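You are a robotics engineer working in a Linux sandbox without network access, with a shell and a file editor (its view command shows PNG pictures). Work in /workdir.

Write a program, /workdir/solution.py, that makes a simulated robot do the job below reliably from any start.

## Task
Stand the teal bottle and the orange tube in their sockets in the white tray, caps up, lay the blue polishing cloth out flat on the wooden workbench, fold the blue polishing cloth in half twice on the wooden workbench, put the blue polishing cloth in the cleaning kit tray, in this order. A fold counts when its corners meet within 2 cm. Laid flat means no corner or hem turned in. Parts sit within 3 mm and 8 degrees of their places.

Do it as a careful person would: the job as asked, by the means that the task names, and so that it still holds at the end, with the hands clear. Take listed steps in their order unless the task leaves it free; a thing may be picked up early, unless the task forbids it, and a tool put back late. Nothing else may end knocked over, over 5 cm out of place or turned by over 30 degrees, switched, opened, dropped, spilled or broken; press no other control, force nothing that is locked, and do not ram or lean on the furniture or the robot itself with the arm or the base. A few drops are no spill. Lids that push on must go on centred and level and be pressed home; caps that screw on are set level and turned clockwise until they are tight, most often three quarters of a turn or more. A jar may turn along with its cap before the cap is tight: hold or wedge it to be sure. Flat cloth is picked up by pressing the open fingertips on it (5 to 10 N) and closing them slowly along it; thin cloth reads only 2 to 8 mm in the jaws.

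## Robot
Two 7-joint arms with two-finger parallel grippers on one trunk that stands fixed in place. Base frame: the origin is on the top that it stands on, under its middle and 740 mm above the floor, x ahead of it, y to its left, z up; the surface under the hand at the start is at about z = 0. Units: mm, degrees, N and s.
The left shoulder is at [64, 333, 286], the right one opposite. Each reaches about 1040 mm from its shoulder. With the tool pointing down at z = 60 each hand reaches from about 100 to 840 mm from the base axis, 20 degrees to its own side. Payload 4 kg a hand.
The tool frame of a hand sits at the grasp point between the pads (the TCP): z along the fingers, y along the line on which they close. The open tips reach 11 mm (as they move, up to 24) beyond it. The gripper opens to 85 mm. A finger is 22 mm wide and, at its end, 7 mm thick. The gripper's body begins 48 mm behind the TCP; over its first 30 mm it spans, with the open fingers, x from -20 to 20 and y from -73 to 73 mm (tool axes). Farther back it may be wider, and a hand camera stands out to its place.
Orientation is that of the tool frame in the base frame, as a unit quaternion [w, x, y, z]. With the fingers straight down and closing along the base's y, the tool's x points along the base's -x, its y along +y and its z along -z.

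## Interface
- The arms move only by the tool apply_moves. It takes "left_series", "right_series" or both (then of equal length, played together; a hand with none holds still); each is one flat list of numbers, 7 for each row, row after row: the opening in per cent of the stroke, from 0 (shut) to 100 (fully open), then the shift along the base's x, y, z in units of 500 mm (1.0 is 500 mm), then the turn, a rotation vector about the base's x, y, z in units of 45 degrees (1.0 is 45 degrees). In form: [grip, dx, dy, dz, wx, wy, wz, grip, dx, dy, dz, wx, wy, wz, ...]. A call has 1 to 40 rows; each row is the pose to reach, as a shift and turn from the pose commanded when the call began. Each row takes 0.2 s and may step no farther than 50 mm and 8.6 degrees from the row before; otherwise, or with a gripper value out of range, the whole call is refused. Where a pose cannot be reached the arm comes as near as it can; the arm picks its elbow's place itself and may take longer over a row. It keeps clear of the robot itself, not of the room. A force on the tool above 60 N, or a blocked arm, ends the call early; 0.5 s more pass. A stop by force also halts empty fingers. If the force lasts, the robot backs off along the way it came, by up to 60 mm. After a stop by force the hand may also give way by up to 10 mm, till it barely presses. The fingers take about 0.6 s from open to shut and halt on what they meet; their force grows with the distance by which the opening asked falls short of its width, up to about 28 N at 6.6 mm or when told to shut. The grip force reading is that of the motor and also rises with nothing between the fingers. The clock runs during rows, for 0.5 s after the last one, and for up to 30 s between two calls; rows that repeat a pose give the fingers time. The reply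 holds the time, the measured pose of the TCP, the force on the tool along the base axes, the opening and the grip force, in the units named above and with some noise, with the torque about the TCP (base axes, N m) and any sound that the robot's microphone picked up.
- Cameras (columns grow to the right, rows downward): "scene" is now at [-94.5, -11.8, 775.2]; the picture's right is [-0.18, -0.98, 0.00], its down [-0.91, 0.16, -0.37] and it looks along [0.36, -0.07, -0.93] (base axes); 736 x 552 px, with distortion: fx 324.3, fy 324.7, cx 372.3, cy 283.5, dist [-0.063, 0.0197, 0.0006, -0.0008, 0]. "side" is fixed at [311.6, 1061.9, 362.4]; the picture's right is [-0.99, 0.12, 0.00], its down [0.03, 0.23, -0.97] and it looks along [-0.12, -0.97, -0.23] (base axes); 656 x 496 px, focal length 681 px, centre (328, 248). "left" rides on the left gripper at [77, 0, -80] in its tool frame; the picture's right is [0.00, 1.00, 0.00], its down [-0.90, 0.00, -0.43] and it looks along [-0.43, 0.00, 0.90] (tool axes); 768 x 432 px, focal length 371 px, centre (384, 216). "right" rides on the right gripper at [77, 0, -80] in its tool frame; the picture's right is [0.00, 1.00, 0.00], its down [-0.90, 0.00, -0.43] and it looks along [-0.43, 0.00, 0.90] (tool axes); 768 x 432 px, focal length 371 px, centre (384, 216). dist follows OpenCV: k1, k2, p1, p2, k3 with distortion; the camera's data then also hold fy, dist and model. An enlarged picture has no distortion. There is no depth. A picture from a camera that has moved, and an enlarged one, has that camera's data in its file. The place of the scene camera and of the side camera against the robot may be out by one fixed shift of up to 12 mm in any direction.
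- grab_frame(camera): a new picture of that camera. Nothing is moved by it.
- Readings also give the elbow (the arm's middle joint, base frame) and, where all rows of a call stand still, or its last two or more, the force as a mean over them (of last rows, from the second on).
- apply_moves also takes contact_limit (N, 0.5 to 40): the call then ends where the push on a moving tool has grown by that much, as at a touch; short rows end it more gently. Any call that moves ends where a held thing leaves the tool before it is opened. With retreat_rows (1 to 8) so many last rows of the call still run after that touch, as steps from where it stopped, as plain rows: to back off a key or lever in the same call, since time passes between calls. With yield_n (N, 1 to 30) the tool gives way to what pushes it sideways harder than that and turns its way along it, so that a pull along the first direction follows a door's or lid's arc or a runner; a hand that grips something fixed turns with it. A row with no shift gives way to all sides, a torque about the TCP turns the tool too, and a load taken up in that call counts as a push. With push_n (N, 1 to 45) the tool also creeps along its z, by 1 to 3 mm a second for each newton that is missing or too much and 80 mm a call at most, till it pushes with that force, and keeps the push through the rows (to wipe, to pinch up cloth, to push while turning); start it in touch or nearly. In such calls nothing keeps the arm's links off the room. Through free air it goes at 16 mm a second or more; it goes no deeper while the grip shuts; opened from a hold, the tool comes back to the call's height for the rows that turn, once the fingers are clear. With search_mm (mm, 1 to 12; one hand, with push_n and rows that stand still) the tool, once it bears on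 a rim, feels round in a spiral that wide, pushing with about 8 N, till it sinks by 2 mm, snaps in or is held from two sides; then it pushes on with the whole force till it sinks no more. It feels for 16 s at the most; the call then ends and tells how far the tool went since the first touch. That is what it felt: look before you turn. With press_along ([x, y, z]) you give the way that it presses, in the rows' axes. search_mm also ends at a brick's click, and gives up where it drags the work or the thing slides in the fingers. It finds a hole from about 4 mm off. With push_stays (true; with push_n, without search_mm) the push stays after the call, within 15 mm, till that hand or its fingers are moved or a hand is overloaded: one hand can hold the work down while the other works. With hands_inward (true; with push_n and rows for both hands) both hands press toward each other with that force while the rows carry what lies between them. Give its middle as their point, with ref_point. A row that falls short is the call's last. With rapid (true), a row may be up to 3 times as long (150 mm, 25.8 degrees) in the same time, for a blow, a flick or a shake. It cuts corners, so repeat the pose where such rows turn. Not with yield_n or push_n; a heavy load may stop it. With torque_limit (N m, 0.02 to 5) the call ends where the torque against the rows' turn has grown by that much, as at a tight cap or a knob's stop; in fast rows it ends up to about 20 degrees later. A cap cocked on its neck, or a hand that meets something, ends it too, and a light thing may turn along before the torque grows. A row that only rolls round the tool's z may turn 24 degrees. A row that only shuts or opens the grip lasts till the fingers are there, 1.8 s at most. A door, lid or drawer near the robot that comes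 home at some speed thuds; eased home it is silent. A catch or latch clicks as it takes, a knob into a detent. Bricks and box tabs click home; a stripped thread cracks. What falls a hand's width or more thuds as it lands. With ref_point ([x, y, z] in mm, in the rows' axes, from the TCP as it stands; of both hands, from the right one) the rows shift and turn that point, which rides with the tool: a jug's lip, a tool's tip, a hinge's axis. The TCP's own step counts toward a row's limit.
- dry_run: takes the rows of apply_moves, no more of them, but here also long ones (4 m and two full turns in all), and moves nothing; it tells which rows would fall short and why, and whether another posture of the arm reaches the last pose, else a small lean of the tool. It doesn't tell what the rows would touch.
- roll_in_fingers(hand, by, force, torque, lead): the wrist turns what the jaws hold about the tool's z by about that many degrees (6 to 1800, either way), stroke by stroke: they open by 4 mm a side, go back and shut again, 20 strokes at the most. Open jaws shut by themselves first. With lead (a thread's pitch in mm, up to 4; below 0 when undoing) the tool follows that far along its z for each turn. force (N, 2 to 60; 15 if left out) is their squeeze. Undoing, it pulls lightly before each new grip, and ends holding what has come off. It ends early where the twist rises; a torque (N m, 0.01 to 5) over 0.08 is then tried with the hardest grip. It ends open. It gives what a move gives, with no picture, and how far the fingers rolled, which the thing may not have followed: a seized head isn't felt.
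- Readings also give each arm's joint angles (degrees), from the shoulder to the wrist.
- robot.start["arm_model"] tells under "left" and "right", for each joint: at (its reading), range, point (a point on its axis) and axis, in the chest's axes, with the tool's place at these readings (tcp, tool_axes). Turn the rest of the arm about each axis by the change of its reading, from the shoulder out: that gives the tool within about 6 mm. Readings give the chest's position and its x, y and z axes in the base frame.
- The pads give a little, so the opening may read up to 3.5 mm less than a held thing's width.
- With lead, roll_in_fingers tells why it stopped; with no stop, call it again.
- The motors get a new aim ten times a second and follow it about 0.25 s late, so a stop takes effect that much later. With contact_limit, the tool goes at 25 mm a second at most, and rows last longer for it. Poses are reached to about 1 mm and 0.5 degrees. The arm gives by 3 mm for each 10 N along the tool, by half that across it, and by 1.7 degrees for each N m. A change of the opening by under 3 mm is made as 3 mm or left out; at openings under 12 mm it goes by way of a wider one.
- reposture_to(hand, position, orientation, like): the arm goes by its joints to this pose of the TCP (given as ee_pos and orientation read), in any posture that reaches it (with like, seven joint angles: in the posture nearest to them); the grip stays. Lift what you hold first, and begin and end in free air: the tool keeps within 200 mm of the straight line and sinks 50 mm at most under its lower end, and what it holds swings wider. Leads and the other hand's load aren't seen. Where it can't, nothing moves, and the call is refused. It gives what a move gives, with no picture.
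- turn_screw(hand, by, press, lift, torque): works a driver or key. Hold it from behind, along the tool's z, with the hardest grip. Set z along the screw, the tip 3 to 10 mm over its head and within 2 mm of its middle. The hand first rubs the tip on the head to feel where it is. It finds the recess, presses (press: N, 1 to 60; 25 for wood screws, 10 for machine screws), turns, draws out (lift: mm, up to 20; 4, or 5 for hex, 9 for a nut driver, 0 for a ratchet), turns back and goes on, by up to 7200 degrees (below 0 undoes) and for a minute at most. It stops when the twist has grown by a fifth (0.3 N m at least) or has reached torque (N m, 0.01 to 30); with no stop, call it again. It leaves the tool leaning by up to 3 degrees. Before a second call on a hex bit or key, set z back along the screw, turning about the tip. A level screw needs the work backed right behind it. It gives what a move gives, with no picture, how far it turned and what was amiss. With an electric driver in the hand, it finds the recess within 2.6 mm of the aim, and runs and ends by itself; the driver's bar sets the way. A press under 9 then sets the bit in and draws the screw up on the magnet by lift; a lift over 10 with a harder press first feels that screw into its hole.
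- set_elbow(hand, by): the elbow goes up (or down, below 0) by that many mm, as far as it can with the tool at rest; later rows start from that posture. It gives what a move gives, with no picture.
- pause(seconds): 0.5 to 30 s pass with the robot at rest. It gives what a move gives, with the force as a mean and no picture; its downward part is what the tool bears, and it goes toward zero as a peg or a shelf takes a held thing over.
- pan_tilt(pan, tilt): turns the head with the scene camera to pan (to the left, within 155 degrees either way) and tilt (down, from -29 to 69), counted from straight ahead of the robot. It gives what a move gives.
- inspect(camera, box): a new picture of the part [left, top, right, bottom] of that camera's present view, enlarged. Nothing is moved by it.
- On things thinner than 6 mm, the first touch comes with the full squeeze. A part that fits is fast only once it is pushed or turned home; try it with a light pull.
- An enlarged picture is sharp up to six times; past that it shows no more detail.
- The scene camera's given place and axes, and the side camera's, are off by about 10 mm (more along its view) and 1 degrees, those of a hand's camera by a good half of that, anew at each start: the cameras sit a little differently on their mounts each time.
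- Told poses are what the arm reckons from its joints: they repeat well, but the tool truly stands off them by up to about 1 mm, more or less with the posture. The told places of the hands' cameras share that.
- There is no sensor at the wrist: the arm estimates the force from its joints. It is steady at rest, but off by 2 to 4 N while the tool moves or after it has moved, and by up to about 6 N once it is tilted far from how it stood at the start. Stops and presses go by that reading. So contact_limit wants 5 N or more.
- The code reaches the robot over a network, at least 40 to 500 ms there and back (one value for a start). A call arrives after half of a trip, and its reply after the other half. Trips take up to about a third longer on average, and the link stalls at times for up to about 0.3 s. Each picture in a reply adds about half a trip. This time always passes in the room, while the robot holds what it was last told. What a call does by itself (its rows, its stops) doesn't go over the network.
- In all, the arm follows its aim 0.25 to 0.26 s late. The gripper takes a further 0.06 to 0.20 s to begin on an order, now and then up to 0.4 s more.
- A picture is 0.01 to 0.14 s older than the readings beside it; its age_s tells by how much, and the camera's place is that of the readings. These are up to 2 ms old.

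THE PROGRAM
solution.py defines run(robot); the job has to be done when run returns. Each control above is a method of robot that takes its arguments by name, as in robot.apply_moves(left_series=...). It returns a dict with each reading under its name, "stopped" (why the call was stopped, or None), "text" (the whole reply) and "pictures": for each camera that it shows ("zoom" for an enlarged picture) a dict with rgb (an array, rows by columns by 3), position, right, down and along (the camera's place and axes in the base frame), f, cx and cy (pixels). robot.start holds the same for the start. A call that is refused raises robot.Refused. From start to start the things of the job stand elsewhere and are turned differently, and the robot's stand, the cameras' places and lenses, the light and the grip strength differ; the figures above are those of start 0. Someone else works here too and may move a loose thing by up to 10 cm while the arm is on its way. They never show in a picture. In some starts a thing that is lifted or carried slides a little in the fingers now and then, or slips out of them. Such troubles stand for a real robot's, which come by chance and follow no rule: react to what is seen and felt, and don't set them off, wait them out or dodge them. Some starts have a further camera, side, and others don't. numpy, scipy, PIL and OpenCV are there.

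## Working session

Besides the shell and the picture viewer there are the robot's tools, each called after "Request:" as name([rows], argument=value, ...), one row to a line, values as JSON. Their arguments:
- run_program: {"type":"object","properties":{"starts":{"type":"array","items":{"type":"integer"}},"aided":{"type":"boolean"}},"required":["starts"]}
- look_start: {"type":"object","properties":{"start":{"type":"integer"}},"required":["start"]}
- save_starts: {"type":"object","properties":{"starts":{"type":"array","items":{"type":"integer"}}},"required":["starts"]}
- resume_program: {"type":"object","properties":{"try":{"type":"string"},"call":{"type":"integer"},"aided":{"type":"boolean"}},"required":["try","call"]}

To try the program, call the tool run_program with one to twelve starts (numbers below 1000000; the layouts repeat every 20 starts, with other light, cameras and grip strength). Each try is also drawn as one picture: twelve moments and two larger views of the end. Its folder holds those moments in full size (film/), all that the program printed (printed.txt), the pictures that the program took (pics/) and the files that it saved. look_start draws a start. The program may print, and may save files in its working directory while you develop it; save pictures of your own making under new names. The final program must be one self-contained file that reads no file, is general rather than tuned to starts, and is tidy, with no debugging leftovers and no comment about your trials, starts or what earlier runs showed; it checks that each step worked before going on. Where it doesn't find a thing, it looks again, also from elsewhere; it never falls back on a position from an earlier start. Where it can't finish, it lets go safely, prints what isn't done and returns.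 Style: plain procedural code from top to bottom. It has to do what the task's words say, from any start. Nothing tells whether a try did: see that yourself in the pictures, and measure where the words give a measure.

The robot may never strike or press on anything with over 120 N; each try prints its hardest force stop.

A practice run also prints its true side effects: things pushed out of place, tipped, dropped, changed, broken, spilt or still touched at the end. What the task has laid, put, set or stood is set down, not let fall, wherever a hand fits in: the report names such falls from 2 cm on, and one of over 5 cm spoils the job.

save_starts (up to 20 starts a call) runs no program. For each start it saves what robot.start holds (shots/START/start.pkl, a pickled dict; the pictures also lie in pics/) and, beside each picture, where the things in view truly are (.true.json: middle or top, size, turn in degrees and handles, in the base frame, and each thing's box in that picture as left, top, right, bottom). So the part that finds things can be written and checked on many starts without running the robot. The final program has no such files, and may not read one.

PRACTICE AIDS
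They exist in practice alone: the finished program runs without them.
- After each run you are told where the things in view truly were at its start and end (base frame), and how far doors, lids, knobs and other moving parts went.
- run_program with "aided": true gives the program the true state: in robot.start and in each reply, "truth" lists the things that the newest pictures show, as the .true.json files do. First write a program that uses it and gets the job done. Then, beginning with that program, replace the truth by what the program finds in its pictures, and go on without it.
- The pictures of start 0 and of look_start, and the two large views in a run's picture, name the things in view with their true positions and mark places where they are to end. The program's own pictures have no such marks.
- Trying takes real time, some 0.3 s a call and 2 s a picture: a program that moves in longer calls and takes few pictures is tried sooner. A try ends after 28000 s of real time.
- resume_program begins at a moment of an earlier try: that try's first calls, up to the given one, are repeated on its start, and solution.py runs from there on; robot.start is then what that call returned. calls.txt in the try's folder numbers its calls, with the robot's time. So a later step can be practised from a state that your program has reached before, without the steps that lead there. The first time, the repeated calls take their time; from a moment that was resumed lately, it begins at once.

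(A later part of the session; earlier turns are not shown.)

```bash
cd /workdir && for k in 41 42 43; do echo == $k; grep -A14 "^quarters" runs/038_start$k/log.txt | grep "TRUTH\|  t[0-9]\|held" | cut -c1-150; done; cat t/nipv.py; for k in 41 45 48 52 56 46; do ls runs/040_start$k/pics/*right.png | tail -5 | tr '\n' ' '; echo; done
```

```text
== 41
  TRUTH [[482, -115, 11], [476, -118, 1], [479, -128, 1], [474, -115, 9]] open 0.25 top 23.0
  t153 r p[ 498 -145  176] g85.1 F[1 1 2] el464 
  t154 r p[ 498 -144  120] g85.1 F[1 0 0] el435 
  TRUTH [[482, -115, 11], [476, -118, 1], [479, -128, 1], [474, -115, 9]] open 0.25 top 23.0
  t158 r p[400 -61 138] g52.4 F[1 0 1] el405 
  t160 r p[381 -45 140] g52.4 F[ 1 -1  0] el403 
  t161 r p[353 -48  80] g52.4 F[0 0 1] el370 
== 42
  TRUTH [[494, -120, 20], [488, -127, 1], [494, -133, 1], [481, -126, 17]] open 0.25 top 23.0
  t187 r p[ 511 -157  175] g85.3 F[-2 -1  0] el450 
  t188 r p[ 510 -156  120] g85.3 F[-1 -1  2] el417 
  TRUTH [[494, -120, 20], [488, -127, 1], [494, -133, 1], [481, -126, 17]] open 0.25 top 23.0
  t193 r p[418 -99 134] g60.5 F[-1 -1  0] el395 
  t195 r p[388 -79 139] g60.5 F[ 0 -1  1] el405 
  t197 r p[362 -89  79] g60.5 F[0 0 2] el374 
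== 43
  TRUTH [[480, -96, 7], [479, -95, 1], [482, -105, 1], [481, -103, 8]] open 0.24 top 25.0
  t181 r p[ 485 -130  148] g85.2 F[-1 -1  0] el489 
  t183 r p[ 500 -123  120] g85.2 F[-3  1  1] el475 
  TRUTH [[480, -96, 7], [479, -95, 1], [482, -105, 1], [481, -103, 8]] open 0.24 top 25.0
  t188 r p[411 -51 137] g52.4 F[ 0  0 -1] el439 
  t190 r p[387 -31 142] g52.4 F[-3 -1  1] el432 
  t191 r p[359 -35  80] g52.4 F[-1 -1  2] el408 
  TRUTH [[480, -96, 7], [479, -95, 1], [482, -105, 1], [481, -103, 8]] open 0.24 top 25.0
import sys,glob,re,cv2,numpy as np
ims=[]
for d in sys.argv[2:]:
    d='/workdir/runs/'+d; F=sorted(glob.glob(d+'/pics/*_right.png')); L=open(d+'/log.txt').read().splitlines()
    n=0
    for i,l in enumerate(L):
        if 'TRUTH' in l: n+=1
        if l.startswith(sys.argv[1]): break
    else: continue
    # count from the end, as survey pictures may show no cloth
    m=sum('TRUTH' in l for l in L[i:]); scene=sum(1 for f in glob.glob(d+'/pics/*_scene.png') if not f.endswith('000_scene.png'))
    F=[f for f in F if not f.endswith('000_right.png')]
    f=F[n-1] if len(F)+scene==n+m else F[len(F)-1-(m-scene)]
    im=cv2.imread(f)[235:432,264:504]; im=cv2.resize(np.clip(im*1.3,0,255).astype(np.uint8),None,fx=1.5,fy=1.5,interpolation=cv2.INTER_CUBIC)
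    h=[l for l in L[:i] if l.startswith('held')][-1]
    cv2.putText(im,d[-11:]+' '+h[5:],(4,16),0,0.5,(255,255,255),1); ims.append(im)
while len(ims)%4: ims.append(0*ims[0])
cv2.imwrite('/workdir/v/a.png',np.vstack([np.hstack(ims[i:i+4]) for i in range(0,len(ims),4)]))
runs/040_start41/pics/083_right.png runs/040_start41/pics/088_right.png runs/040_start41/pics/091_right.png runs/040_start41/pics/093_right.png runs/040_start41/pics/098_right.png 
runs/040_start45/pics/086_right.png runs/040_start45/pics/090_right.png runs/040_start45/pics/093_right.png runs/040_start45/pics/095_right.png runs/040_start45/pics/100_right.png 
runs/040_start48/pics/085_right.png runs/040_start48/pics/092_right.png runs/040_start48/pics/096_right.png runs/040_start48/pics/098_right.png runs/040_start48/pics/102_right.png 
runs/040_start52/pics/080_right.png runs/040_start52/pics/086_right.png runs/040_start52/pics/089_right.png runs/040_start52/pics/091_right.png runs/040_start52/pics/095_right.png 
runs/040_start56/pics/091_right.png runs/040_start56/pics/094_right.png runs/040_start56/pics/098_right.png runs/040_start56/pics/100_right.png runs/040_start56/pics/106_right.png 
runs/040_start46/pics/089_right.png runs/040_start46/pics/093_right.png runs/040_start46/pics/097_right.png runs/040_start46/pics/099_right.png runs/040_start46/pics/110_right.png 
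```

```bash
cd /workdir && tail -n 22 runs/040_start41/calls.txt | cut -c1-160; for k in 41 42 43; do echo == $k; sed -n '/^quarters/,$p' runs/038_start$k/log.txt | grep "TRUTH\|held" | cut -c1-150 | tail -n 6; done; ls runs/040_start*/pics/000_side.png; cat src/b_sight.py
```

```text
56 112.0 s apply_moves
57 114.2 s apply_moves
58 117.1 s apply_moves
59 118.3 s set_elbow
60 120.7 s apply_moves
61 122.9 s apply_moves
62 123.1 s grab_frame
63 124.9 s apply_moves
64 125.9 s apply_moves
65 126.0 s grab_frame
66 127.1 s apply_moves
67 134.8 s apply_moves
68 134.9 s grab_frame
69 139.2 s apply_moves
70 139.3 s grab_frame
71 139.5 s grab_frame
72 142.4 s apply_moves
73 142.5 s grab_frame
74 143.8 s apply_moves
75 145.6 s apply_moves
76 147.1 s apply_moves
77 147.2 s grab_frame
== 41
held [2.7]
  TRUTH [[483, -114, 11], [476, -118, 1], [479, -128, 1], [475, -114, 9]] open 0.21 top 33.0
  TRUTH [[588, -108, 34], [587, -83, 22], [565, -101, 25], [581, -106, 39]] open 0.09 top 167.0
  TRUTH [[595, -109, 35], [591, -84, 23], [573, -106, 27], [588, -108, 40]] open 0.11 top 167.0
  TRUTH [[487, -111, 14], [494, -96, 1], [482, -125, 1], [477, -114, 11]] open 0.21 top 40.0
  TRUTH [[487, -112, 14], [494, -97, 1], [482, -126, 1], [477, -114, 11]] open 0.24 top 34.0
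== 42
held [2.7]
  TRUTH [[503, -112, 20], [502, -121, 1], [509, -127, 1], [495, -121, 17]] open 0.22 top 44.0
  TRUTH [[614, -111, 30], [574, -92, 1], [591, -107, 2], [599, -116, 33]] open 0.09 top 164.0
  TRUTH [[613, -112, 29], [574, -92, 1], [590, -107, 2], [598, -116, 33]] open 0.1 top 164.0
  TRUTH [[492, -106, 15], [479, -60, 1], [504, -106, 1], [483, -108, 15]] open 0.23 top 49.0
  TRUTH [[493, -106, 15], [479, -60, 1], [504, -106, 1], [483, -108, 15]] open 0.26 top 34.0
== 43
held [6.0]
  TRUTH [[479, -94, 6], [481, -95, 1], [484, -105, 1], [483, -102, 8]] open 0.21 top 38.0
  TRUTH [[621, -89, 52], [575, -93, 26], [584, -116, 39], [601, -106, 37]] open 0.1 top 167.0
  TRUTH [[615, -88, 49], [563, -93, 27], [574, -116, 39], [591, -106, 35]] open 0.08 top 168.0
  TRUTH [[472, -101, 8], [487, -92, 1], [478, -113, 1], [484, -102, 10]] open 0.21 top 43.0
  TRUTH [[474, -102, 8], [487, -92, 1], [478, -113, 1], [485, -103, 10]] open 0.23 top 34.0
runs/040_start24/pics/000_side.png
runs/040_start41/pics/000_side.png
runs/040_start42/pics/000_side.png
runs/040_start43/pics/000_side.png
runs/040_start45/pics/000_side.png
runs/040_start46/pics/000_side.png
runs/040_start48/pics/000_side.png
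runs/040_start49/pics/000_side.png
runs/040_start52/pics/000_side.png
runs/040_start55/pics/000_side.png
runs/040_start56/pics/000_side.png
runs/040_start57/pics/000_side.png
# ----------------------------------------------------------------- cameras

def project(view, points):
    """Pixels of base-frame points in a picture."""
    local = (np.asarray(points, float) - view["position"]) @ view["axes"]
    return np.array([view["cx"], view["cy"]]) - 0.5 + view["f"] * local[..., :2] / np.maximum(local[..., 2:], 1.0)


def redraw(view, points):
    """The picture's colours at a grid of base-frame points; black where it shows nothing."""
    pixels = project(view, points).astype(np.float32)
    return cv2.remap(view["rgb"], pixels[..., 0], pixels[..., 1], cv2.INTER_LINEAR)


def overhead(view, centre, half, z, step):
    """The picture redrawn on the level plane z, with the base-frame place of each cell."""
    offsets = np.arange(-half, half + step / 2, step)
    cells = np.stack(np.meshgrid(centre[0] + offsets, centre[1] + offsets, indexing="ij"), -1)
    return redraw(view, np.dstack([cells, np.full(cells.shape[:2], float(z))])), cells


def remounted(view, error):
    """The view with its camera shifted and turned on its mount."""
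    position, axes = view["told"]
    return dict(view, position=position + axes @ error[:3], axes=axes @ turn(error[3:]))


def as_view(picture):
    """A picture of the right camera with its colour cast and the known error of its mount taken out."""
    told = (np.array(picture["position"], float), np.array([picture[k] for k in ("right", "down", "along")]).T)
    view = remounted(dict(picture, told=told, rgb=picture["rgb"].astype(np.float32) / 255), state["mount"])
    if "gain" not in state:
        bench = overhead(view, (400, 0), 300, 0, 4)[0].reshape(-1, 3)
        state["gain"] = WOOD / np.median(bench[(bench[:, 0] > 0.15) & (bench[:, 0] > 1.15 * bench[:, 2])], 0)
    view["rgb"] *= state["gain"]
    return view


def look():
    return as_view(call("grab_frame", camera="right")["pictures"]["right"])


def viewpoint(target, yaw, lean, distance):
    """The hand's pose from which its camera looks at the target."""
    r = attitude(yaw, lean)
    return np.asarray(target, float) - r @ (CAMERA + unit([-0.43, 0, 0.90]) * distance), r


def coloured(rgb, name):
    hue, saturation, value = np.moveaxis(cv2.cvtColor(rgb, cv2.COLOR_RGB2HSV), -1, 0)
    hues, saturations, dimmest = COLOURS[name]
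    return ((hue >= hues[0]) & (hue <= hues[1]) & (saturation >= saturations[0])
            & (saturation <= saturations[1]) & (value >= dimmest))


def patches(mask, least):
    """The connected parts of a mask with at least that many cells, largest first."""
    count, labels, stats, _ = cv2.connectedComponentsWithStats(mask.astype(np.uint8))
    order = sorted(range(1, count), key=lambda i: -stats[i, cv2.CC_STAT_AREA])
    return [labels == i for i in order if stats[i, cv2.CC_STAT_AREA] >= least]


def morph(mask, operation, size):
    kernel = cv2.getStructuringElement(cv2.MORPH_ELLIPSE, (size, size))
    return cv2.morphologyEx(mask.astype(np.uint8), operation, kernel) > 0


def hull(mask):
    return cv2.fillConvexPoly(np.zeros(mask.shape, np.uint8), cv2.convexHull(cv2.findNonZero(mask.astype(np.uint8))), 1) > 0


def rectangle(points):
    """Middle, unit vector of the long side, length and width of the tightest rectangle."""
    corners = cv2.boxPoints(cv2.minAreaRect(np.asarray(points, np.float32))).astype(float)
    long, short = sorted([corners[1] - corners[0], corners[2] - corners[1]], key=np.linalg.norm, reverse=True)
    return corners.mean(0), unit(long), np.linalg.norm(long), np.linalg.norm(short)


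def depth_in(outline, point):
    """How far a point lies inside an outline; below 0 outside."""
    return cv2.pointPolygonTest(outline.astype(np.float32), (float(point[0]), float(point[1])), True)


def view_from(target, yaw, lean, distance):
    """Takes the right hand to a viewpoint, leaning more where its wrist would come near the wall, and looks."""
    for more in range(0, 50, 5):
        p, r = viewpoint(target, yaw, lean + more, distance)
        if (p - WRIST * r[:, 2])[0] < state["wall"] - WALL_MARGIN - 20:
            break
    swing({"right": (p, r, STROKE)})
    return look()


def search(see, first):
    """Looks over the bench with the right hand until something is seen."""
    places = [(380, -230), (360, -450), (380, 0), (520, -300), (330, -660), (220, -170), (520, -50)]
    for place in [first] + places:
        try:
            found = see(view_from(at(place, 0), 0, -10, 350))
        except Trouble:
            continue
        if found is not None:
            return found
    return None


# ------------------------------------------------------------ tray, sockets

def see_tray(view):
    """The white tray's rectangle, at the height of its rim, and the coloured rings in it, widest first."""
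    rgb, cells = overhead(view, view["position"] + 300 * view["axes"][:, 2], 420, 30, 1.0)
    for white in patches(coloured(rgb, "white"), 9000):
        inside = hull(white)
        middle, axis, length, width = rectangle(cells[inside])
        if 240 < length < 310 and 180 < width < 250:
            rings = patches(morph(coloured(rgb, "bright") & morph(inside, cv2.MORPH_ERODE, 11), cv2.MORPH_OPEN, 3), 300)
            rings = [cells[hull(ring)] for ring in rings]
            rings = [ring.mean(0) for ring in rings if rectangle(ring)[2] < 75 and rectangle(ring)[3] > 22]
            return dict(middle=middle, axis=axis, length=length, width=width, rings=rings, view=view)
    return None


def see_empty_tray(view):
    tray = see_tray(view)
    return tray if tray is not None and len(tray["rings"]) == 2 else None


def see_ring(view, guess):
    """Middle, inner and outer radius of a ring's top, on the plane of the guess, and how plain it is."""
    step, half = 0.25, 58.0
    rgb, _ = overhead(view, guess, half, guess[2], step)
    shades = cv2.GaussianBlur(np.log(rgb + 0.05), (0, 0), 1.5)
    shades = np.dstack([shades.mean(2), 2 * (shades[..., 0] - shades[..., 1]), 2 * (shades[..., 2] - shades[..., 1])])
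    slopes = np.gradient(shades, axis=0), np.gradient(shades, axis=1)
    spokes = toward(np.arange(0, 360, 7.5)).T

    def best(middles, radii):
        points = ((middles[:, None, None] + radii[:, None, None] * spokes + half) / step).astype(np.float32)
        points = points.reshape(len(middles), -1, 2)
        along = [cv2.remap(s, points[..., 1], points[..., 0], cv2.INTER_LINEAR).reshape(len(middles), len(radii), -1, 3)
                 for s in slopes]
        edge = np.sqrt(np.linalg.norm(along[0] * spokes[:, :1] + along[1] * spokes[:, 1:], axis=-1)).mean(-1)
        apart = radii[None, :] - radii[:, None]
        pairs = (edge[:, :, None] + edge[:, None, :]) * ((apart > 3.5) & (apart < 12))
        i, inner, outer = np.unravel_index(pairs.argmax(), pairs.shape)
        return middles[i], radii[inner], radii[outer], pairs.max() / (2 * np.median(edge))

    def grid(extent, pitch):
        line = np.arange(-extent, extent + pitch / 2, pitch)
        return np.stack(np.meshgrid(line, line), -1).reshape(-1, 2)

    middle, inner, outer, plainness = best(grid(24.0, 0.8), np.arange(7.0, 30.0, 0.5))
    close = np.arange(-0.6, 0.61, 0.1)
    middle, inner, outer, _ = best(middle + grid(0.8, 0.08), np.r_[inner + close, outer + close])
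    return at(guess[:2] + middle, guess[2]), inner, outer, plainness


def fit_mount(sightings, rings):
    """The camera's error on its mount and the rings' places that best explain all sightings."""
    def misses(x):
        pixels = [project(remounted(view, x[:6]), x[6 + 3 * i:9 + 3 * i]) - pixel for view, i, pixel in sightings]
        return np.r_[np.ravel(pixels), x[:3] / 8, x[3:6] / 1.0]

    fit = least_squares(misses, np.r_[np.zeros(6), np.ravel(rings)], loss="soft_l1")
    return fit.x[:6], fit.x[6:].reshape(-1, 3), np.abs(fit.fun[:-6])


def survey_tray():
    """Finds the tray and its sockets, and from several views of them the right camera's error."""
    views = ((0, -20, 240, 90), (0, -5, 250, -110), (-55, -30, 200, 0), (-115, -5, 250, 40),
             (-90, -30, 370, 0), (-85, -20, 250, -70), (-30, -15, 250, 50), (-140, -20, 240, 0))
    place = (360, -420)
    for attempt in range(3):
        tray = search(see_empty_tray, place)
        if tray is None:
            break
        guesses = [at(ring, 30) for ring in tray["rings"]]
        place = np.mean(tray["rings"], 0)
        sightings = []
        for yaw, lean, distance, aside in views:
            beyond = max((ring - place) @ toward(yaw) for ring in tray["rings"])
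            target = at(place + aside * toward(yaw + 90) + beyond * toward(yaw), 20)
            try:
                view = view_from(target, yaw - 10 * attempt, lean, distance)
            except Trouble:
                continue
            for i, guess in enumerate(guesses):
                top, _, _, plainness = see_ring(view, guess)
                print('  ring', i, np.round(top, 1), round(plainness, 2)) #DBG
                if plainness > PLAIN:
                    sightings.append((view, i, project(view, top)))
            while len(sightings) >= 10 and min(np.bincount([i for _, i, _ in sightings], minlength=2)) >= 3:
                error, rings, misses = fit_mount(sightings, guesses)
                print('  mount', np.round(error, 2), np.round(rings, 1).tolist(), np.round(misses.max(), 2)) #DBG
                if misses.max() < 1.5:
                    tray = see_tray(remounted(tray["view"], error)) or tray
                    tray["axis"] = tray["axis"] * np.sign(tray["axis"] @ (tray["middle"] - place))
                    state.update(mount=error, tray=tray, sockets={"teal": rings[0], "orange": rings[1]})
                    return
                sightings.pop(misses.argmax() // 2)
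    raise Trouble("the tray's sockets were not found")


def in_tray_axes(offsets):
    """Offsets on the bench as measures along and across the tray."""
    axis = state["tray"]["axis"]
    return offsets @ np.array([axis, toward(heading(axis) + 90)]).T


def clear_of_tray(outline):
    """How far the outline keeps from the tray."""
    tray = state["tray"]
    return (np.abs(in_tray_axes(outline - tray["middle"])) - [tray["length"] / 2, tray["width"] / 2]).max(1).min()


def compartment():
    """The middle of the tray's large compartment."""
    tray = state["tray"]
    divider = (state["sockets"]["teal"][:2] - tray["middle"]) @ tray["axis"] + 34
    return tray["middle"] + (divider + tray["length"] / 2 - 2) / 2 * tray["axis"]


def locate_tray():
    """Looks at the tray again and, if it was moved, carries its sockets along."""
    old = state["tray"]
    tray = search(see_tray, old["middle"] - 60 * old["axis"])
    if tray is None:
        raise Trouble("the tray was not found again")
    spin = wrap(heading(tray["axis"]) - heading(old["axis"]), 180)
    print('  tray', np.round(tray["middle"], 1), round(spin, 1), round(tray["length"]), round(tray["width"])) #DBG
    if np.linalg.norm(tray["middle"] - old["middle"]) > 6 or abs(spin) > 3:
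        for colour, socket in state["sockets"].items():
            state["sockets"][colour] = at(tray["middle"], 0) + turn([0, 0, spin]) @ (socket - at(old["middle"], 0))
        state["tray"] = dict(tray, axis=toward(heading(old["axis"]) + spin))
    return tray["view"]
```

```bash
cd /workdir && python3 - <<'E'
import cv2,numpy as np
F=[(41,'083','088'),(45,'086','090'),(48,'085','092'),(52,'080','086'),(56,'091','094'),(46,'089','093')]
rows=[]
for j in (1,2):
    ims=[]
    for f in F:
        im=cv2.imread(f'runs/040_start{f[0]}/pics/{f[j]}_right.png')[132:432,184:584]
        im=np.clip(im*1.3,0,255).astype(np.uint8); cv2.putText(im,str(f[0]),(4,16),0,0.6,(255,255,255),1); ims.append(im)
    rows.append(ims)
cv2.imwrite('v/a.png',np.vstack([np.hstack(rows[0][:3]),np.hstack(rows[1][:3]),np.hstack(rows[0][3:]),np.hstack(rows[1][3:])]))
E
```

```text
(no output)
```

View /workdir/v/a.png

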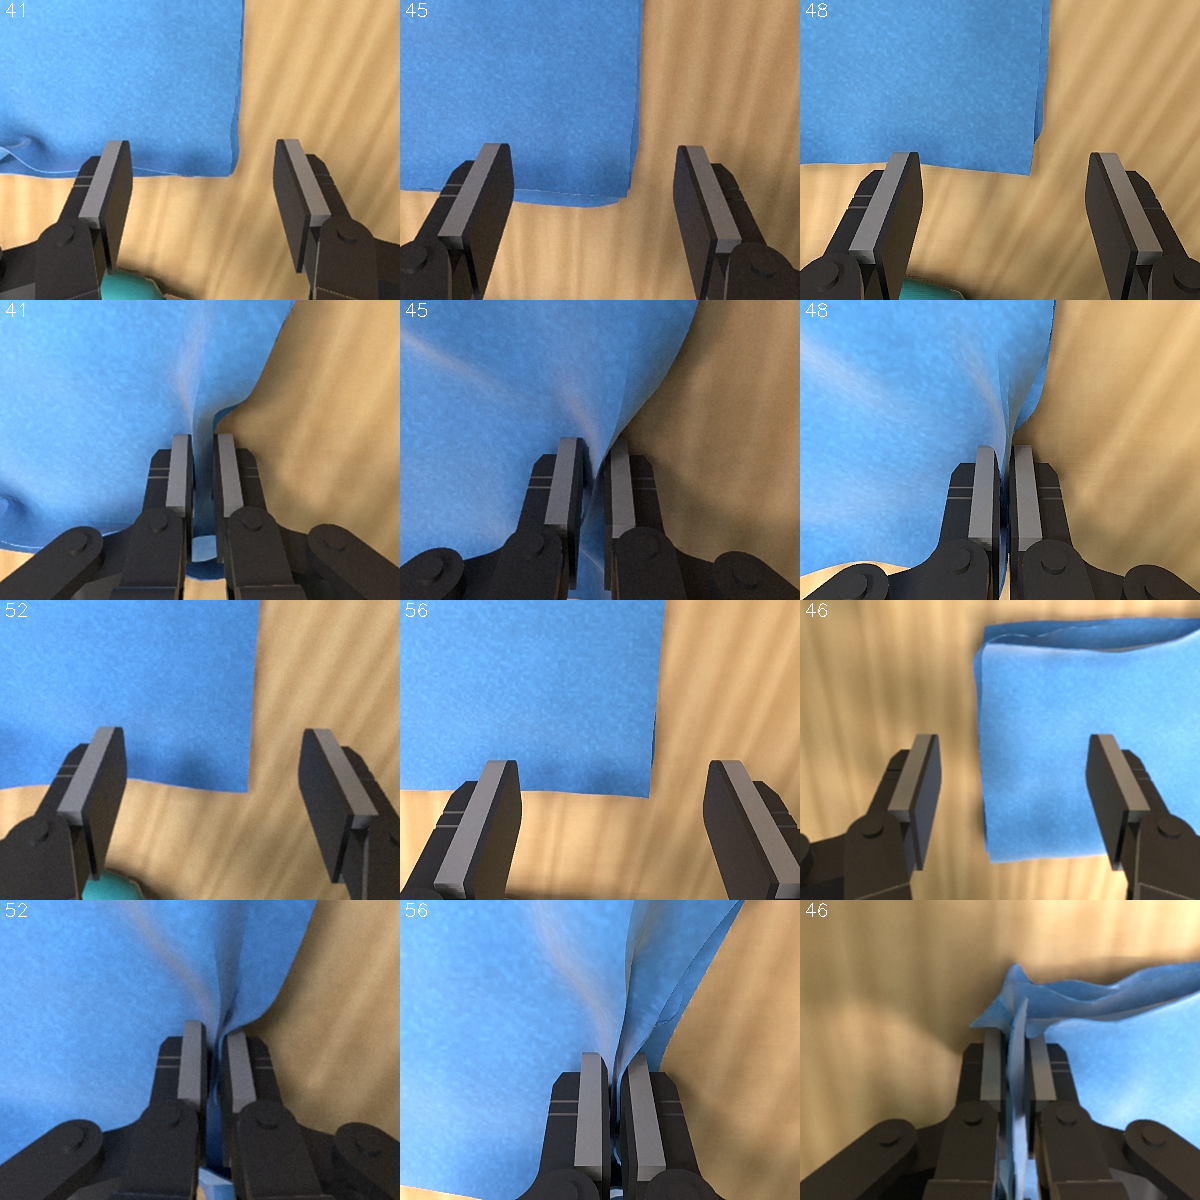

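```bash
cd /workdir && for d in runs/032_start* runs/033_start* runs/034_start* runs/036_start*; do f=$d/log.txt; [ -f $f ] || f=$d/printed.txt; if grep -q "tray" $f; then echo "== $d $(grep -m1 '^V\|^{' $f | cut -c1-110)"; grep -h "^quarters\|^held\|^ *nipped\|^ *pinched\|^ *hang\|^ *laid\|^in tray\|^ *lifted\|^tray\|^pressed\|^fold2\|^smooth\|^TROUBLE\|^\[" $f | tail -n 6 | cut -c1-130; fi; done; sed -n '/^def put_away/,/^# ---/p' runs/036_start45/solution.py
```

```text
== runs/032_start1 V (30, (68, 10, 15, 1, False), ('H', 42, 2.5))
hang2 [] along -12 0 8 4 lat -13 7 5 1 = 32 z 2 14 22 18
laid2 [] along -7 -4 0 10 lat -17 3 -4 18 = 39 z 1 2 2 1
fold2 [] along -7 -4 0 10 lat -17 2 -4 19 = 39 z 1 2 2 1
held 5.7
hang3 [] along 31 33 41 -104 lat -20 -13 -4 36 = 151 z 136 138 146 1
tray2 [] along -47 -44 -38 129 lat 14 10 2 -26 = 185 z 5 5 7 43
== runs/032_start11 V (0, (68, 10, 15, -1, True), ('S', 52, 2.5))
hang2 [] along -17 9 9 0 lat -4 11 9 -16 = 32 z 4 30 30 21
laid2 [] along -19 13 10 -3 lat 0 8 7 -14 = 33 z 1 5 5 5
fold2 [] along -19 13 9 -3 lat 0 8 6 -14 = 33 z 1 4 4 5
held 3.6
hang3 [] along -8 7 -1 2 lat 13 -12 -11 9 = 31 z 178 193 185 188
tray2 [] along -12 8 11 -6 lat -6 7 8 -9 = 27 z 5 11 8 10
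== runs/032_start12 V (30, (78, 12, 8, -1, True), ('S', 52, 2.5))
hang2 [] along -11 -6 5 11 lat 4 -4 7 -7 = 25 z 10 15 26 32
laid2 [] along -12 -7 11 8 lat 1 -6 11 -7 = 25 z 1 1 4 4
fold2 [] along -12 -8 11 8 lat 1 -6 12 -7 = 26 z 1 1 4 4
held 2.9
hang3 [] along -10 -10 2 19 lat 7 9 -14 -2 = 35 z 178 178 190 207
tray2 [] along -10 -2 16 -3 lat 3 -10 5 2 = 32 z 7 7 26 30
== runs/032_start4 V (30, (68, 10, 0, -1, False), ('H', 42, 2.5))
hang2 [] along -10 -2 5 6 lat 8 -7 1 -3 = 26 z 5 13 20 21
laid2 [] along -11 -1 11 1 lat 9 -8 3 -4 = 23 z 1 1 1 4
fold2 [] along -11 0 11 1 lat 9 -8 2 -4 = 23 z 1 1 1 4
held 2.9
hang3 [] along 22 14 -81 46 lat -35 -15 82 -31 = 171 z 129 121 26 153
tray2 [] along -54 -37 136 -46 lat 22 -3 -34 15 = 199 z 5 5 16 9
== runs/032_start5 V (0, (68, 10, 15, 1, False), ('H', 58, 2.5))
hang2 [] along -16 8 8 0 lat 9 -6 -6 3 = 29 z 1 24 25 16
laid2 [] along -20 9 8 2 lat 8 -7 -8 7 = 33 z 1 1 1 1
fold2 [] along -20 9 8 2 lat 8 -7 -8 7 = 33 z 1 1 1 2
held 11.2
hang3 [] along -62 56 59 -53 lat 62 -62 -62 62 = 177 z 1 119 122 10
tray2 [] along 61 -67 -76 82 lat -66 66 61 -61 = 200 z 5 5 5 2
== runs/032_start7 V (0, (68, 10, 0, -1, True), ('H', 42, 2.5))
hang2 [] along -16 6 6 3 lat -1 6 0 -5 = 27 z 1 23 23 20
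laid2 [] along -20 10 11 -1 lat 8 -2 -5 0 = 33 z 1 1 1 3
fold2 [] along -20 9 11 -1 lat 8 -2 -5 0 = 34 z 1 1 1 3
held 2.3
hang3 [] along 35 -46 -47 57 lat -74 80 80 -84 = 222 z 117 36 35 139
tray2 [] along -55 49 44 -39 lat 97 -97 -95 95 = 220 z 5 9 11 8
== runs/032_start8 V (30, (68, 10, 15, -1, True), ('F', 42, 2.5))
hang2 [] along -16 3 7 5 lat -2 9 5 -12 = 36 z 1 20 24 22
laid2 [] along -21 10 13 -3 lat 1 3 8 -12 = 35 z 1 7 3 4
fold2 [] along -21 9 13 -2 lat 0 3 8 -12 = 35 z 1 6 3 4
held 7.3
hang3 [] along 8 -6 -14 12 lat 21 -15 -12 6 = 43 z 143 128 120 147
tray2 [] along -20 8 16 -4 lat 7 1 -3 -5 = 38 z 10 9 5 16
== runs/032_start9 V (0, (78, 12, 8, 1, True), ('F', 42, 2.5))
hang2 [] along -11 -5 1 14 lat 0 7 -4 -3 = 28 z 8 14 20 33
laid2 [] along -8 -11 -9 28 lat -2 9 2 -8 = 42 z 2 1 2 1
fold2 [] along -8 -11 -9 28 lat -2 9 2 -8 = 42 z 2 1 2 1
held 9.6
hang3 [] along -39 -39 92 -14 lat 99 43 -160 17 = 296 z 1 1 132 26
tray2 [] along 86 46 -162 30 lat 70 12 -93 11 = 297 z 1 1 5 22
== runs/033_start0 V (0, ('a', 45, 15, 13), (54, 16))
[2.4, 2.7]
held 6.1 2.4 apart -93 moved 37 0 0 23 z 2 1 1 29
laid2 [] along -20 8 13 0 lat -1 -2 -1 3 = 36 z 15 1 1 30
pressed2 [] along -9 -1 13 -3 lat 5 -4 -6 5 = 28 z 14 1 1 10
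held 3.7
tray2 [] along -3 -2 7 -2 lat 10 -12 -6 7 = 36 z 33 5 5 30
== runs/033_start10 V (30, ('a', 45, 15, 13), (60, 24))
[2.4, 2.4]
held 4.8 4.4 apart -88 moved 39 0 -2 26 z 1 1 1 28
laid2 [] along -22 9 12 0 lat 0 2 3 -5 = 37 z 16 1 1 30
pressed2 [] along -2 -3 7 -2 lat 3 -1 1 -3 = 16 z 14 1 1 6
held 6.4
tray2 [] along -5 -3 4 4 lat 6 -11 4 2 = 35 z 36 5 5 30
== runs/033_start2 V (0, ('b', 47, 36), (54, 16))
held 6.0 4.8 apart -85 moved -2 35 41 -1 z 1 3 8 2
hang 21 -3 13 z 1 258 262 14
laid2 [] along 36 -18 -17 -1 lat -6 -8 0 14 = 57 z 1 17 21 12
fold2 [] along 26 -6 -7 -12 lat -6 -6 0 12 = 44 z 1 3 6 12
held 8.4
tray2 [] along -65 -40 186 -82 lat -20 6 12 2 = 268 z 1 1 5 5
== runs/033_start7 V (30, ('a', 45, 15, 13), (54, 16))
[2.3, 2.3]
held 5.7 4.4 apart -87 moved 37 -2 -3 25 z 1 1 1 27
laid2 [] along -22 10 12 0 lat -2 4 5 -7 = 37 z 14 1 1 30
pressed2 [] along 3 -5 2 0 lat -5 3 5 -3 = 19 z 16 1 1 4
held 3.1
tray2 [] along 12 -14 0 2 lat 1 -6 6 0 = 32 z 22 5 5 12
== runs/033_start9 V (30, ('b', 47, 36), (54, 16))
held 3.2 8.0 apart -88 moved -2 35 36 -4 z 1 5 10 2
hang 7 -8 16 z 1 260 264 17
laid2 [] along 33 -19 -19 6 lat 0 -5 -3 8 = 57 z 1 20 24 8
fold2 [] along 18 -6 -4 -8 lat 0 -5 -2 7 = 29 z 2 3 5 9
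held 3.8
tray2 [] along 1 2 3 -6 lat -15 -5 10 10 = 28 z 5 8 16 16
== runs/034_start20 V -28 -25 S 54
quarters x -18 0 0 4 y -14 0 -21 -23 z 17 1 1 9 = 23 / 27 t133
held [5.2]
nipped x -35 0 -11 -10 y -14 0 -6 -7 z 27 0 4 10 = 37 / 46 t146
in tray x 9 0 20 33 y -212 0 -205 -203 z 24 1 5 7 = 212 / 213 t159
smoothed x 14 0 18 36 y -217 0 -206 -206 z 16 1 5 7 = 217 / 217 t175
TROUBLE the cloth is not lying folded in the tray
== runs/034_start22 V 0 -25 K 58
nipped x -1 0 -1 -6 y 258 0 -5 258 z 0 1 1 15 = 263 / 263 t102
laid x -2 0 0 -8 y 36 0 -4 14 z 9 1 1 24 = 40 / 40 t106
quarters x -10 0 0 -5 y -5 0 -7 -1 z 13 1 1 12 = 11 / 16 t126
held [5.9]
nipped x -12 0 -2 -8 y -3 0 -7 -1 z 14 1 1 14 = 12 / 17 t141
in tray x 39 0 6 31 y 28 0 24 19 z 18 5 5 21 = 48 / 49 t160
== runs/034_start25 V 0 0 S 54
laid x -2 0 -1 -4 y 26 0 -10 11 z 16 1 6 26 = 36 / 37 t130
quarters x 0 0 3 -4 y -6 0 -10 -13 z 19 1 2 17 = 13 / 21 t150
held [5.2]
nipped x -20 0 -5 -7 y -18 0 -7 -15 z 40 2 2 26 = 26 / 46 t163
in tray x 11 0 6 5 y -34 0 -26 -30 z 19 5 5 17 = 35 / 38 t176
smoothed x 12 0 8 6 y -35 0 -27 -35 z 17 5 5 12 = 37 / 38 t191
== runs/034_start28 V 0 0 S 60
laid x -7 0 1 -12 y 19 0 -8 6 z 15 1 1 24 = 28 / 31 t117
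quarters x -6 0 0 -7 y -12 0 -13 -11 z 17 1 1 10 = 13 / 20 t136
held [3.9]
nipped x -10 0 -5 -8 y -13 0 -4 -10 z 30 0 1 13 = 16 / 34 t144
in tray x 5 0 5 4 y -17 0 -11 -16 z 23 5 5 14 = 17 / 25 t156
smoothed x 4 0 -1 3 y -22 0 -14 -21 z 14 5 5 10 = 22 / 24 t169
== runs/034_start29 V -28 0 S 54
laid x -1 0 0 -11 y 25 0 -7 20 z 16 1 1 20 = 32 / 35 t127
quarters x -2 0 1 -7 y -2 0 -12 -5 z 14 1 1 12 = 12 / 16 t147
held [3.5]
nipped x 8 0 -7 -3 y 5 0 -6 -6 z 32 1 1 40 = 18 / 39 t157
in tray x 15 0 24 14 y -7 0 -24 -20 z 27 5 5 22 = 33 / 33 t170
smoothed x 18 0 24 13 y -13 0 -26 -19 z 21 5 5 17 = 35 / 35 t185
== runs/034_start30 V 0 0 K 58
laid x -74 0 7 -13 y 86 0 -16 18 z 14 1 1 13 = 130 / 130 t111
quarters x -34 0 10 -4 y -33 0 -19 -18 z 4 1 1 20 = 47 / 47 t130
held [2.7]
nipped x -36 0 10 -5 y -31 0 -19 -18 z 4 1 1 20 = 47 / 47 t146
in tray x -67 0 -76 -76 y 103 0 87 104 z 14 9 5 20 = 128 / 129 t165
TROUBLE the cloth is not lying folded in the tray
== runs/036_start24 V parts
TROUBLE the tray was not found again
== runs/036_start43 V parts
TROUBLE the tray's sockets were not found
== runs/036_start45 V {'D': 54, 'rt': -20, 'z': 8}
  nipped x 15 0 3 -5 y 13 0 2 -8 z 16 1 8 34 = 29 / 34 t146
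held [4.4]
  nipped x 9 0 4 3 y 4 0 2 -3 z 50 1 8 32 = 9 / 49 t183
held [5.2]
  nipped x 8 0 4 3 y 10 0 1 -2 z 55 1 18 47 = 13 / 55 t208
in tray x 19 0 18 15 y -20 0 -16 -26 z 29 5 5 18 = 30 / 36 t221
== runs/036_start46 V parts
== runs/036_start51 V {'D': 62, 'rt': -20, 'z': 8}
TROUBLE the tray's sockets were not found
== runs/036_start57 V parts
TROUBLE the teal part does not stand in its socket
def put_away(outline):
    """Takes the folded cloth by its four corners together and lays it in the tray along its diagonal."""
    corners = quadrilateral(outline)
    i = {'S': 3, 'K': 1}[V['grip']] #DBG
    lead = unit(unit(corners[i] - corners[i - 1]) + unit(corners[i] - corners[i - 3]))
    corner = outermost(outline, corners[i], toward(heading(lead) + 45), toward(heading(lead) - 45))
    corner += lead * ((outline @ lead).max() - corner @ lead)
    way = toward(heading(state["tray"]["axis"]) - 135)
    yaw, depth, middle = heading(lead) - 90, V['D'], compartment()
    spin = heading(way) - heading(lead)
    swing("right", at(corner, 150), yaw, 0, depth + 10)
    nip(outline, {"right": corner}, -lead, {"right": depth}, {"right": attitude(yaw)}, 10, 2.5)
    dbg_report('nipped') #DBG
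    here, r = tip_of("right")[:2], attitude(yaw + spin)

    def hold(along, z, tilt):
        return tip_leg("right", at(middle + along * way, z), tipped(r, way, tilt))

    travel({"right": [tip_leg("right", at(here - 25 * lead, 70), attitude(yaw)),
                      tip_leg("right", at(here - 30 * lead, 200), attitude(yaw)),
                      tip_leg("right", at((here + middle - 100 * way) / 2, 200), tipped(attitude(yaw + spin / 2), way, 14)),
                      hold(-100, 200, 27), hold(-100, 183, 28)]}, 150.0)
    travel({"right": [hold(-65, 135, 25), hold(70 - depth, 80, 25), hold(106 - depth, V['zend'], 20)]}, 110.0)
    let_go({"right": r}, 0.3 * way, 36)
    outline = see_cloth(view_from(at(middle, 0), -90, -25, 300), 8)
    dbg_report('in tray') #DBG
    if V['grip'] == 'S' and outline is not None:
        end = outermost(outline, middle + 100 * way, toward(heading(way) + 45), toward(heading(way) - 45)) - 16 * way
        r = attitude(heading(way) - 90)
        swing("right", at(end - 72 * way, 150), heading(way) - 90, 0, 0)
        smooth({"right": end}, {"right": r}, way, 4.0)
        move("right", at(pose("right")[0], 160))
        view_from(at(middle, 0), -90, -25, 300)
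        dbg_report('smoothed') #DBG
    return middle


# ----------------------------------------------------------------- the job
```

```bash
cd /workdir && cut -c1-190 runs/040_start24/log.txt | grep -v "TRUTH\|ring \|elbow" | sed -n '12,200p' | grep -v "^chest\|^head" | awk 'BEGIN{p=""} /PART/{ if($0==last[$2]) next; last[$2]=$0 } {print}'
```

```text
  t30 r p[ 328 -420  245] g85.1 F[-2 -1  0] el548 
  t31 r p[ 328 -420  246] g85.1 F[-2 -1 -1] el547 
  PART teal m [468.0, -188.0, 16.0] -97.0 90
  PART orange [330.0, -205.0, 9.0] 0.0 89
  t34 r p[ 406 -399  158] g85.1 F[-2  0  0] el482 
  t39 r p[ 367 -597  167] g85.1 F[-1  0  2] el464 
  t44 r p[ 380 -545  112] g85.1 F[-1  1  1] el426 
  t48 r p[ 379 -545  175] g85.1 F[ 0  2 -2] el460 
  reposture -81 66 -104 112 60 89 30 got -82 64 -102 112 59 86 32
  t54 r p[ 376 -506  174] g85.1 F[0 0 0] el475 
  t55 r p[ 376 -506  168] g85.1 F[0 2 1] el472 
  t59 r p[ 340 -544  282] g85.1 F[ 0  0 -2] el428 
  mount [ 3.13  0.95 -3.74 -0.19  0.27  0.21] [[298.3, -486.4, 28.3], [387.6, -486.6, 28.6]] 0.61
  reposture -33 58 -107 106 44 97 99 got -33 57 -106 106 44 96 100
  t65 r p[ 346 -224  244] g85.1 F[ 1 -2  1] el521 
  t66 r p[ 346 -224  246] g85.1 F[0 0 0] el521 
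  t69 r p[ 362 -213  155] g85.1 F[-1  0  0] el435 
  part {'colour': 'orange', 'middle': array([ 328.01818848, -213.76889038]), 'axis': array([0.00209251, 0.99999781]), 'radius': 9.20001220703125, 'length': 50.399993896484375, 'floor': 0.0, 
  reposture -7 62 -96 114 56 103 -18 got -7 58 -93 114 54 100 -15
  t77 r p[ 328 -192  175] g85.1 F[ 0 -1  2] el513 
  t79 r p[ 328 -192   61] g36.3 F[1 0 0] el438 
  there [[0.85, 0.85], [0.0, 0.0]]
  t81 r p[ 328 -192   28] g36.3 F[0 0 2] el412 
  t83 r p[ 329 -192   28] g18.7 F[0 0 2] el412 
  PART orange [329.0, -205.0, 9.0] 1.0 89
  t86 r p[ 328 -192  175] g18.7 F[0 1 1] el511 
  PART orange [329.0, -206.0, 157.0] 1.0 90
  mark 294 294 0.8333333333333334 0.0
  reposture -93 73 -63 90 -2 78 113 got -24 53 -96 123 54 87 -7
  t89 r p[ 321 -236  164] g0.0 F[0 0 2] el543 stopped (right hand): the held thing left the tool; the commanded pose is now the measured one
Standing the orange part: stopped (right hand): the held thing left the tool; the commanded pose is now the measured one
  t90 l p[261 479 202] g85.1 F[-2  0 -3] el467 
  t92 r p[ 321 -236  164] g24.9 F[0 0 2] el542 
  t93 r p[ 321 -235  190] g24.9 F[-1  0 -1] el529 
  t96 r p[ 346 -224  245] g85.1 F[ 0 -2  1] el488 
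  PART orange [313.0, -165.0, 9.0] 1.0 89
  t99 r p[ 345 -174  154] g85.1 F[-3  1  1] el399 
  part {'colour': 'orange', 'middle': array([ 311.72738647, -174.12641907]), 'axis': array([-0.00934433,  0.99995634]), 'radius': 9.20001220703125, 'length': 50.399993896484375, 'floor': 0.0
  t101 r p[ 345 -174  175] g85.1 F[-1  0 -1] el415 
  reposture 1 62 -95 111 55 103 -21 got 0 59 -92 111 54 100 -19
  t108 r p[ 312 -152  175] g85.1 F[ 0 -1 -1] el507 
  t110 r p[ 311 -153   60] g36.7 F[0 1 2] el435 
  PART orange [361.0, -188.0, 9.0] -10.0 89
  there [[0.0, 0.0], [0.0, 0.0]]
Standing the orange part: the part has been moved
  t111 l p[261 479 202] g85.1 F[-3  0 -3] el466 
  t113 r p[ 311 -153   60] g61.6 F[0 1 2] el435 
  t114 r p[ 311 -153  190] g61.6 F[0 1 0] el496 
  t118 r p[ 346 -224  245] g85.1 F[-3  1  2] el483 
  t120 r p[ 391 -197  154] g85.1 F[-3  0  2] el405 
  part {'colour': 'orange', 'middle': array([ 357.71582031, -196.91004944]), 'axis': array([0.17743365, 0.98413276]), 'radius': 9.199031881554877, 'length': 50.490439770053044, 'floor': 0.0,
  t122 r p[ 391 -197  175] g85.1 F[-2  0 -1] el433 
  reposture -6 61 -91 105 56 103 -18 got -6 58 -88 104 54 100 -15
  t129 r p[ 362 -175  174] g85.1 F[ 0  0 -1] el513 
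  t131 r p[ 361 -176   60] g36.3 F[1 0 2] el444 
  there [[0.85, 1.0], [0.0, 0.0]]
  t134 r p[ 362 -176   28] g36.3 F[-1  1  2] el421 
  t136 r p[ 362 -176   28] g18.7 F[-1  1  3] el421 
  PART orange [360.0, -188.0, 10.0] -10.0 89
  t138 r p[ 361 -175  176] g18.7 F[-1  1  0] el513 
  PART orange [360.0, -188.0, 156.0] -10.0 89
  mark 293 294 0.9444444444444444 0.0
  reposture -93 73 -63 90 -2 78 113 got -93 73 -63 90 -1 79 113
  t147 r p[ 383 -505  175] g18.7 F[-1  2  0] el410 
  t148 r p[ 383 -504  176] g18.7 F[0 0 0] el409 
  t149 r p[ 382 -504   87] g18.7 F[-1  2 -1] el352 
  PART orange [388.0, -486.0, 72.0] -38.0 1
  mark 293 296 0.7777777777777778 0.0
  t152 r p[ 382 -504   78] g18.7 F[-1  1  3] el345 stopped in row 1 (right hand): the force on the tool changed by as much as was asked; the commanded pose now lies on the row's line, as far
  t154 r p[ 382 -504   78] g18.7 F[0 0 2] el345 stopped in row 1 (right hand): the force on the tool changed by as much as was asked; the commanded pose now lies on the row's line, as far al
  t157 r p[ 382 -504   78] g18.7 F[-1  0  1] el345 stopped in row 1 (right hand): the force on the tool changed by as much as was asked; the commanded pose now lies on the row's line, as far
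  t166 r p[ 384 -507   51] g18.7 F[0 0 1] el323 stopped in row 2 (right hand): it sank and bears again, or is held from two sides; the commanded pose is now the measured one
searched ent since the first touch: [2.1, -2.0, -26.0]
stopped in row 2 (right hand): it sank and bears again, or is held from two sides; the commanded pose is now the measured one
left [ 1.7 -2.   0.6]
  t167 r p[ 384 -507   51] g36.3 F[0 0 0] el321 
  t169 r p[ 373 -548  175] g36.3 F[-1  1 -1] el406 
  reposture -76 54 -108 112 43 98 137 got -76 54 -108 112 43 98 137
  t172 r p[ 306 -444  245] g36.3 F[-2  0 -1] el540 
  t174 r p[ 306 -444  245] g84.7 F[-3  0 -1] el540 
  PART orange [390.0, -488.0, 36.0] -39.0 0
  tray [ 337.8 -384.6] 0.0 268 209
stands orange [0.25 1.  ]
stood orange 173.6
  reposture -33 58 -107 106 44 97 99 got -33 56 -106 106 44 96 100
  t177 r p[ 346 -223  245] g84.7 F[0 0 1] el523 
  t178 r p[ 346 -224  245] g84.7 F[-1 -1  2] el524 
  t181 r p[ 488 -189  156] g84.7 F[-3  0  0] el434 
  part {'colour': 'teal', 'middle': array([ 453.57434082, -187.41015625]), 'axis': array([ 0.99184353, -0.12746144]), 'radius': 16.025285437784706, 'length': 85.5342893806965, 'floor': 0.0, 
  reposture -20 63 -81 81 44 95 -65 got -20 60 -76 80 40 92 -61
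  t192 r p[ 469 -190  176] g84.7 F[-1  1 -2] el502 
  t194 r p[ 467 -189   73] g49.9 F[-2  1  2] el446 
  there [[0.9, 1.0], [0.0, 0.0]]
  t197 r p[ 467 -190   27] g49.9 F[0 1 2] el420 
  t199 r p[ 468 -189   28] g31.7 F[-1  1  1] el420 
  PART teal m [468.0, -187.0, 16.0] -97.0 90
  t202 r p[ 468 -190  173] g31.7 F[-2  1  0] el500 
  PART teal m [468.0, -189.0, 161.0] -97.0 90
  mark 259 259 1.0 0.0
  reposture -106 74 -67 99 5 80 113 got -24 56 -74 88 42 87 -55
  t205 r p[ 464 -225  166] g0.0 F[-1  1 -1] el523 stopped (right hand): the held thing left the tool; the commanded pose is now the measured one heard
Standing the teal part: stopped (right hand): the held thing left the tool; the commanded pose is now the measured one
  t206 l p[261 479 202] g85.1 F[-2  0 -3] el467 
  t208 r p[ 464 -224  166] g24.9 F[-1  1 -1] el523 
  t211 r p[ 464 -224  190] g24.9 F[0 0 1] el521 
  reposture -33 58 -107 106 44 97 99 got -33 57 -106 106 44 96 100
  t220 r p[ 346 -224  244] g24.9 F[0 1 1] el520 
  t222 r p[ 347 -223  246] g85.1 F[0 1 0] el521 
  PART teal m [422.0, -220.0, 16.0] -96.0 90
  t225 r p[ 443 -220  156] g85.1 F[-1  0  0] el431 
  part {'colour': 'teal', 'middle': array([ 407.621521  , -219.35658264]), 'axis': array([ 0.99372426, -0.11185749]), 'radius': 16.05674827241844, 'length': 85.60647317983354, 'floor': 0.0, 
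  reposture -31 67 -105 112 63 94 -2 got -32 64 -102 112 61 91 1
  t233 r p[ 407 -226  175] g85.1 F[ 0 -1  0] el476 
  t234 r p[ 406 -226   91] g0.0 F[0 2 2] el425 
  t237 r p[ 407 -226   55] g0.0 F[0 1 4] el405 
  t239 r p[ 412 -186   55] g0.0 F[ 0 -1  0] el403 
  t241 r p[ 412 -186  175] g0.0 F[ 0  2 -1] el476 
  t245 r p[ 346 -224  245] g85.1 F[ 1  1 -1] el488 
  PART teal m [422.0, -219.0, 16.0] -96.0 90
  t248 r p[ 444 -220  155] g85.1 F[-3  0 -1] el430 
  part {'colour': 'teal', 'middle': array([ 407.51147461, -218.56335449]), 'axis': array([ 0.99374459, -0.11167674]), 'radius': 16.012578021063874, 'length': 85.5623214640326, 'floor': 0.0, 
  reposture -31 67 -105 112 63 94 -2 got -32 64 -102 112 61 91 1
  t256 r p[ 407 -226  176] g85.1 F[0 0 2] el476 
  t257 r p[ 406 -225   91] g0.0 F[-1  1  3] el426 
  t260 r p[ 406 -226   54] g0.0 F[-1  2  2] el402 
  t262 r p[ 411 -186   54] g0.0 F[-1  0  1] el403 
  t264 r p[ 411 -186  174] g0.0 F[-1  1  1] el476 
  t268 r p[ 346 -225  245] g85.1 F[0 2 0] el489 
  PART teal m [424.0, -199.0, 16.0] -96.0 90
  t270 r p[ 445 -198  154] g85.1 F[-3  1  1] el421 
  part {'colour': 'teal', 'middle': array([ 409.25183105, -198.62712097]), 'axis': array([ 0.99381134, -0.11108118]), 'radius': 16.05674827241844, 'length': 85.51816637813842, 'floor': 0.0, 
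  t272 r p[ 445 -199  176] g85.1 F[0 0 1] el441 
  reposture -25 63 -86 91 44 93 -70 got -24 60 -82 91 42 90 -67
  t283 r p[ 424 -200  174] g85.1 F[0 2 1] el500 
  t284 r p[ 423 -200   74] g50.4 F[0 1 1] el447 
```

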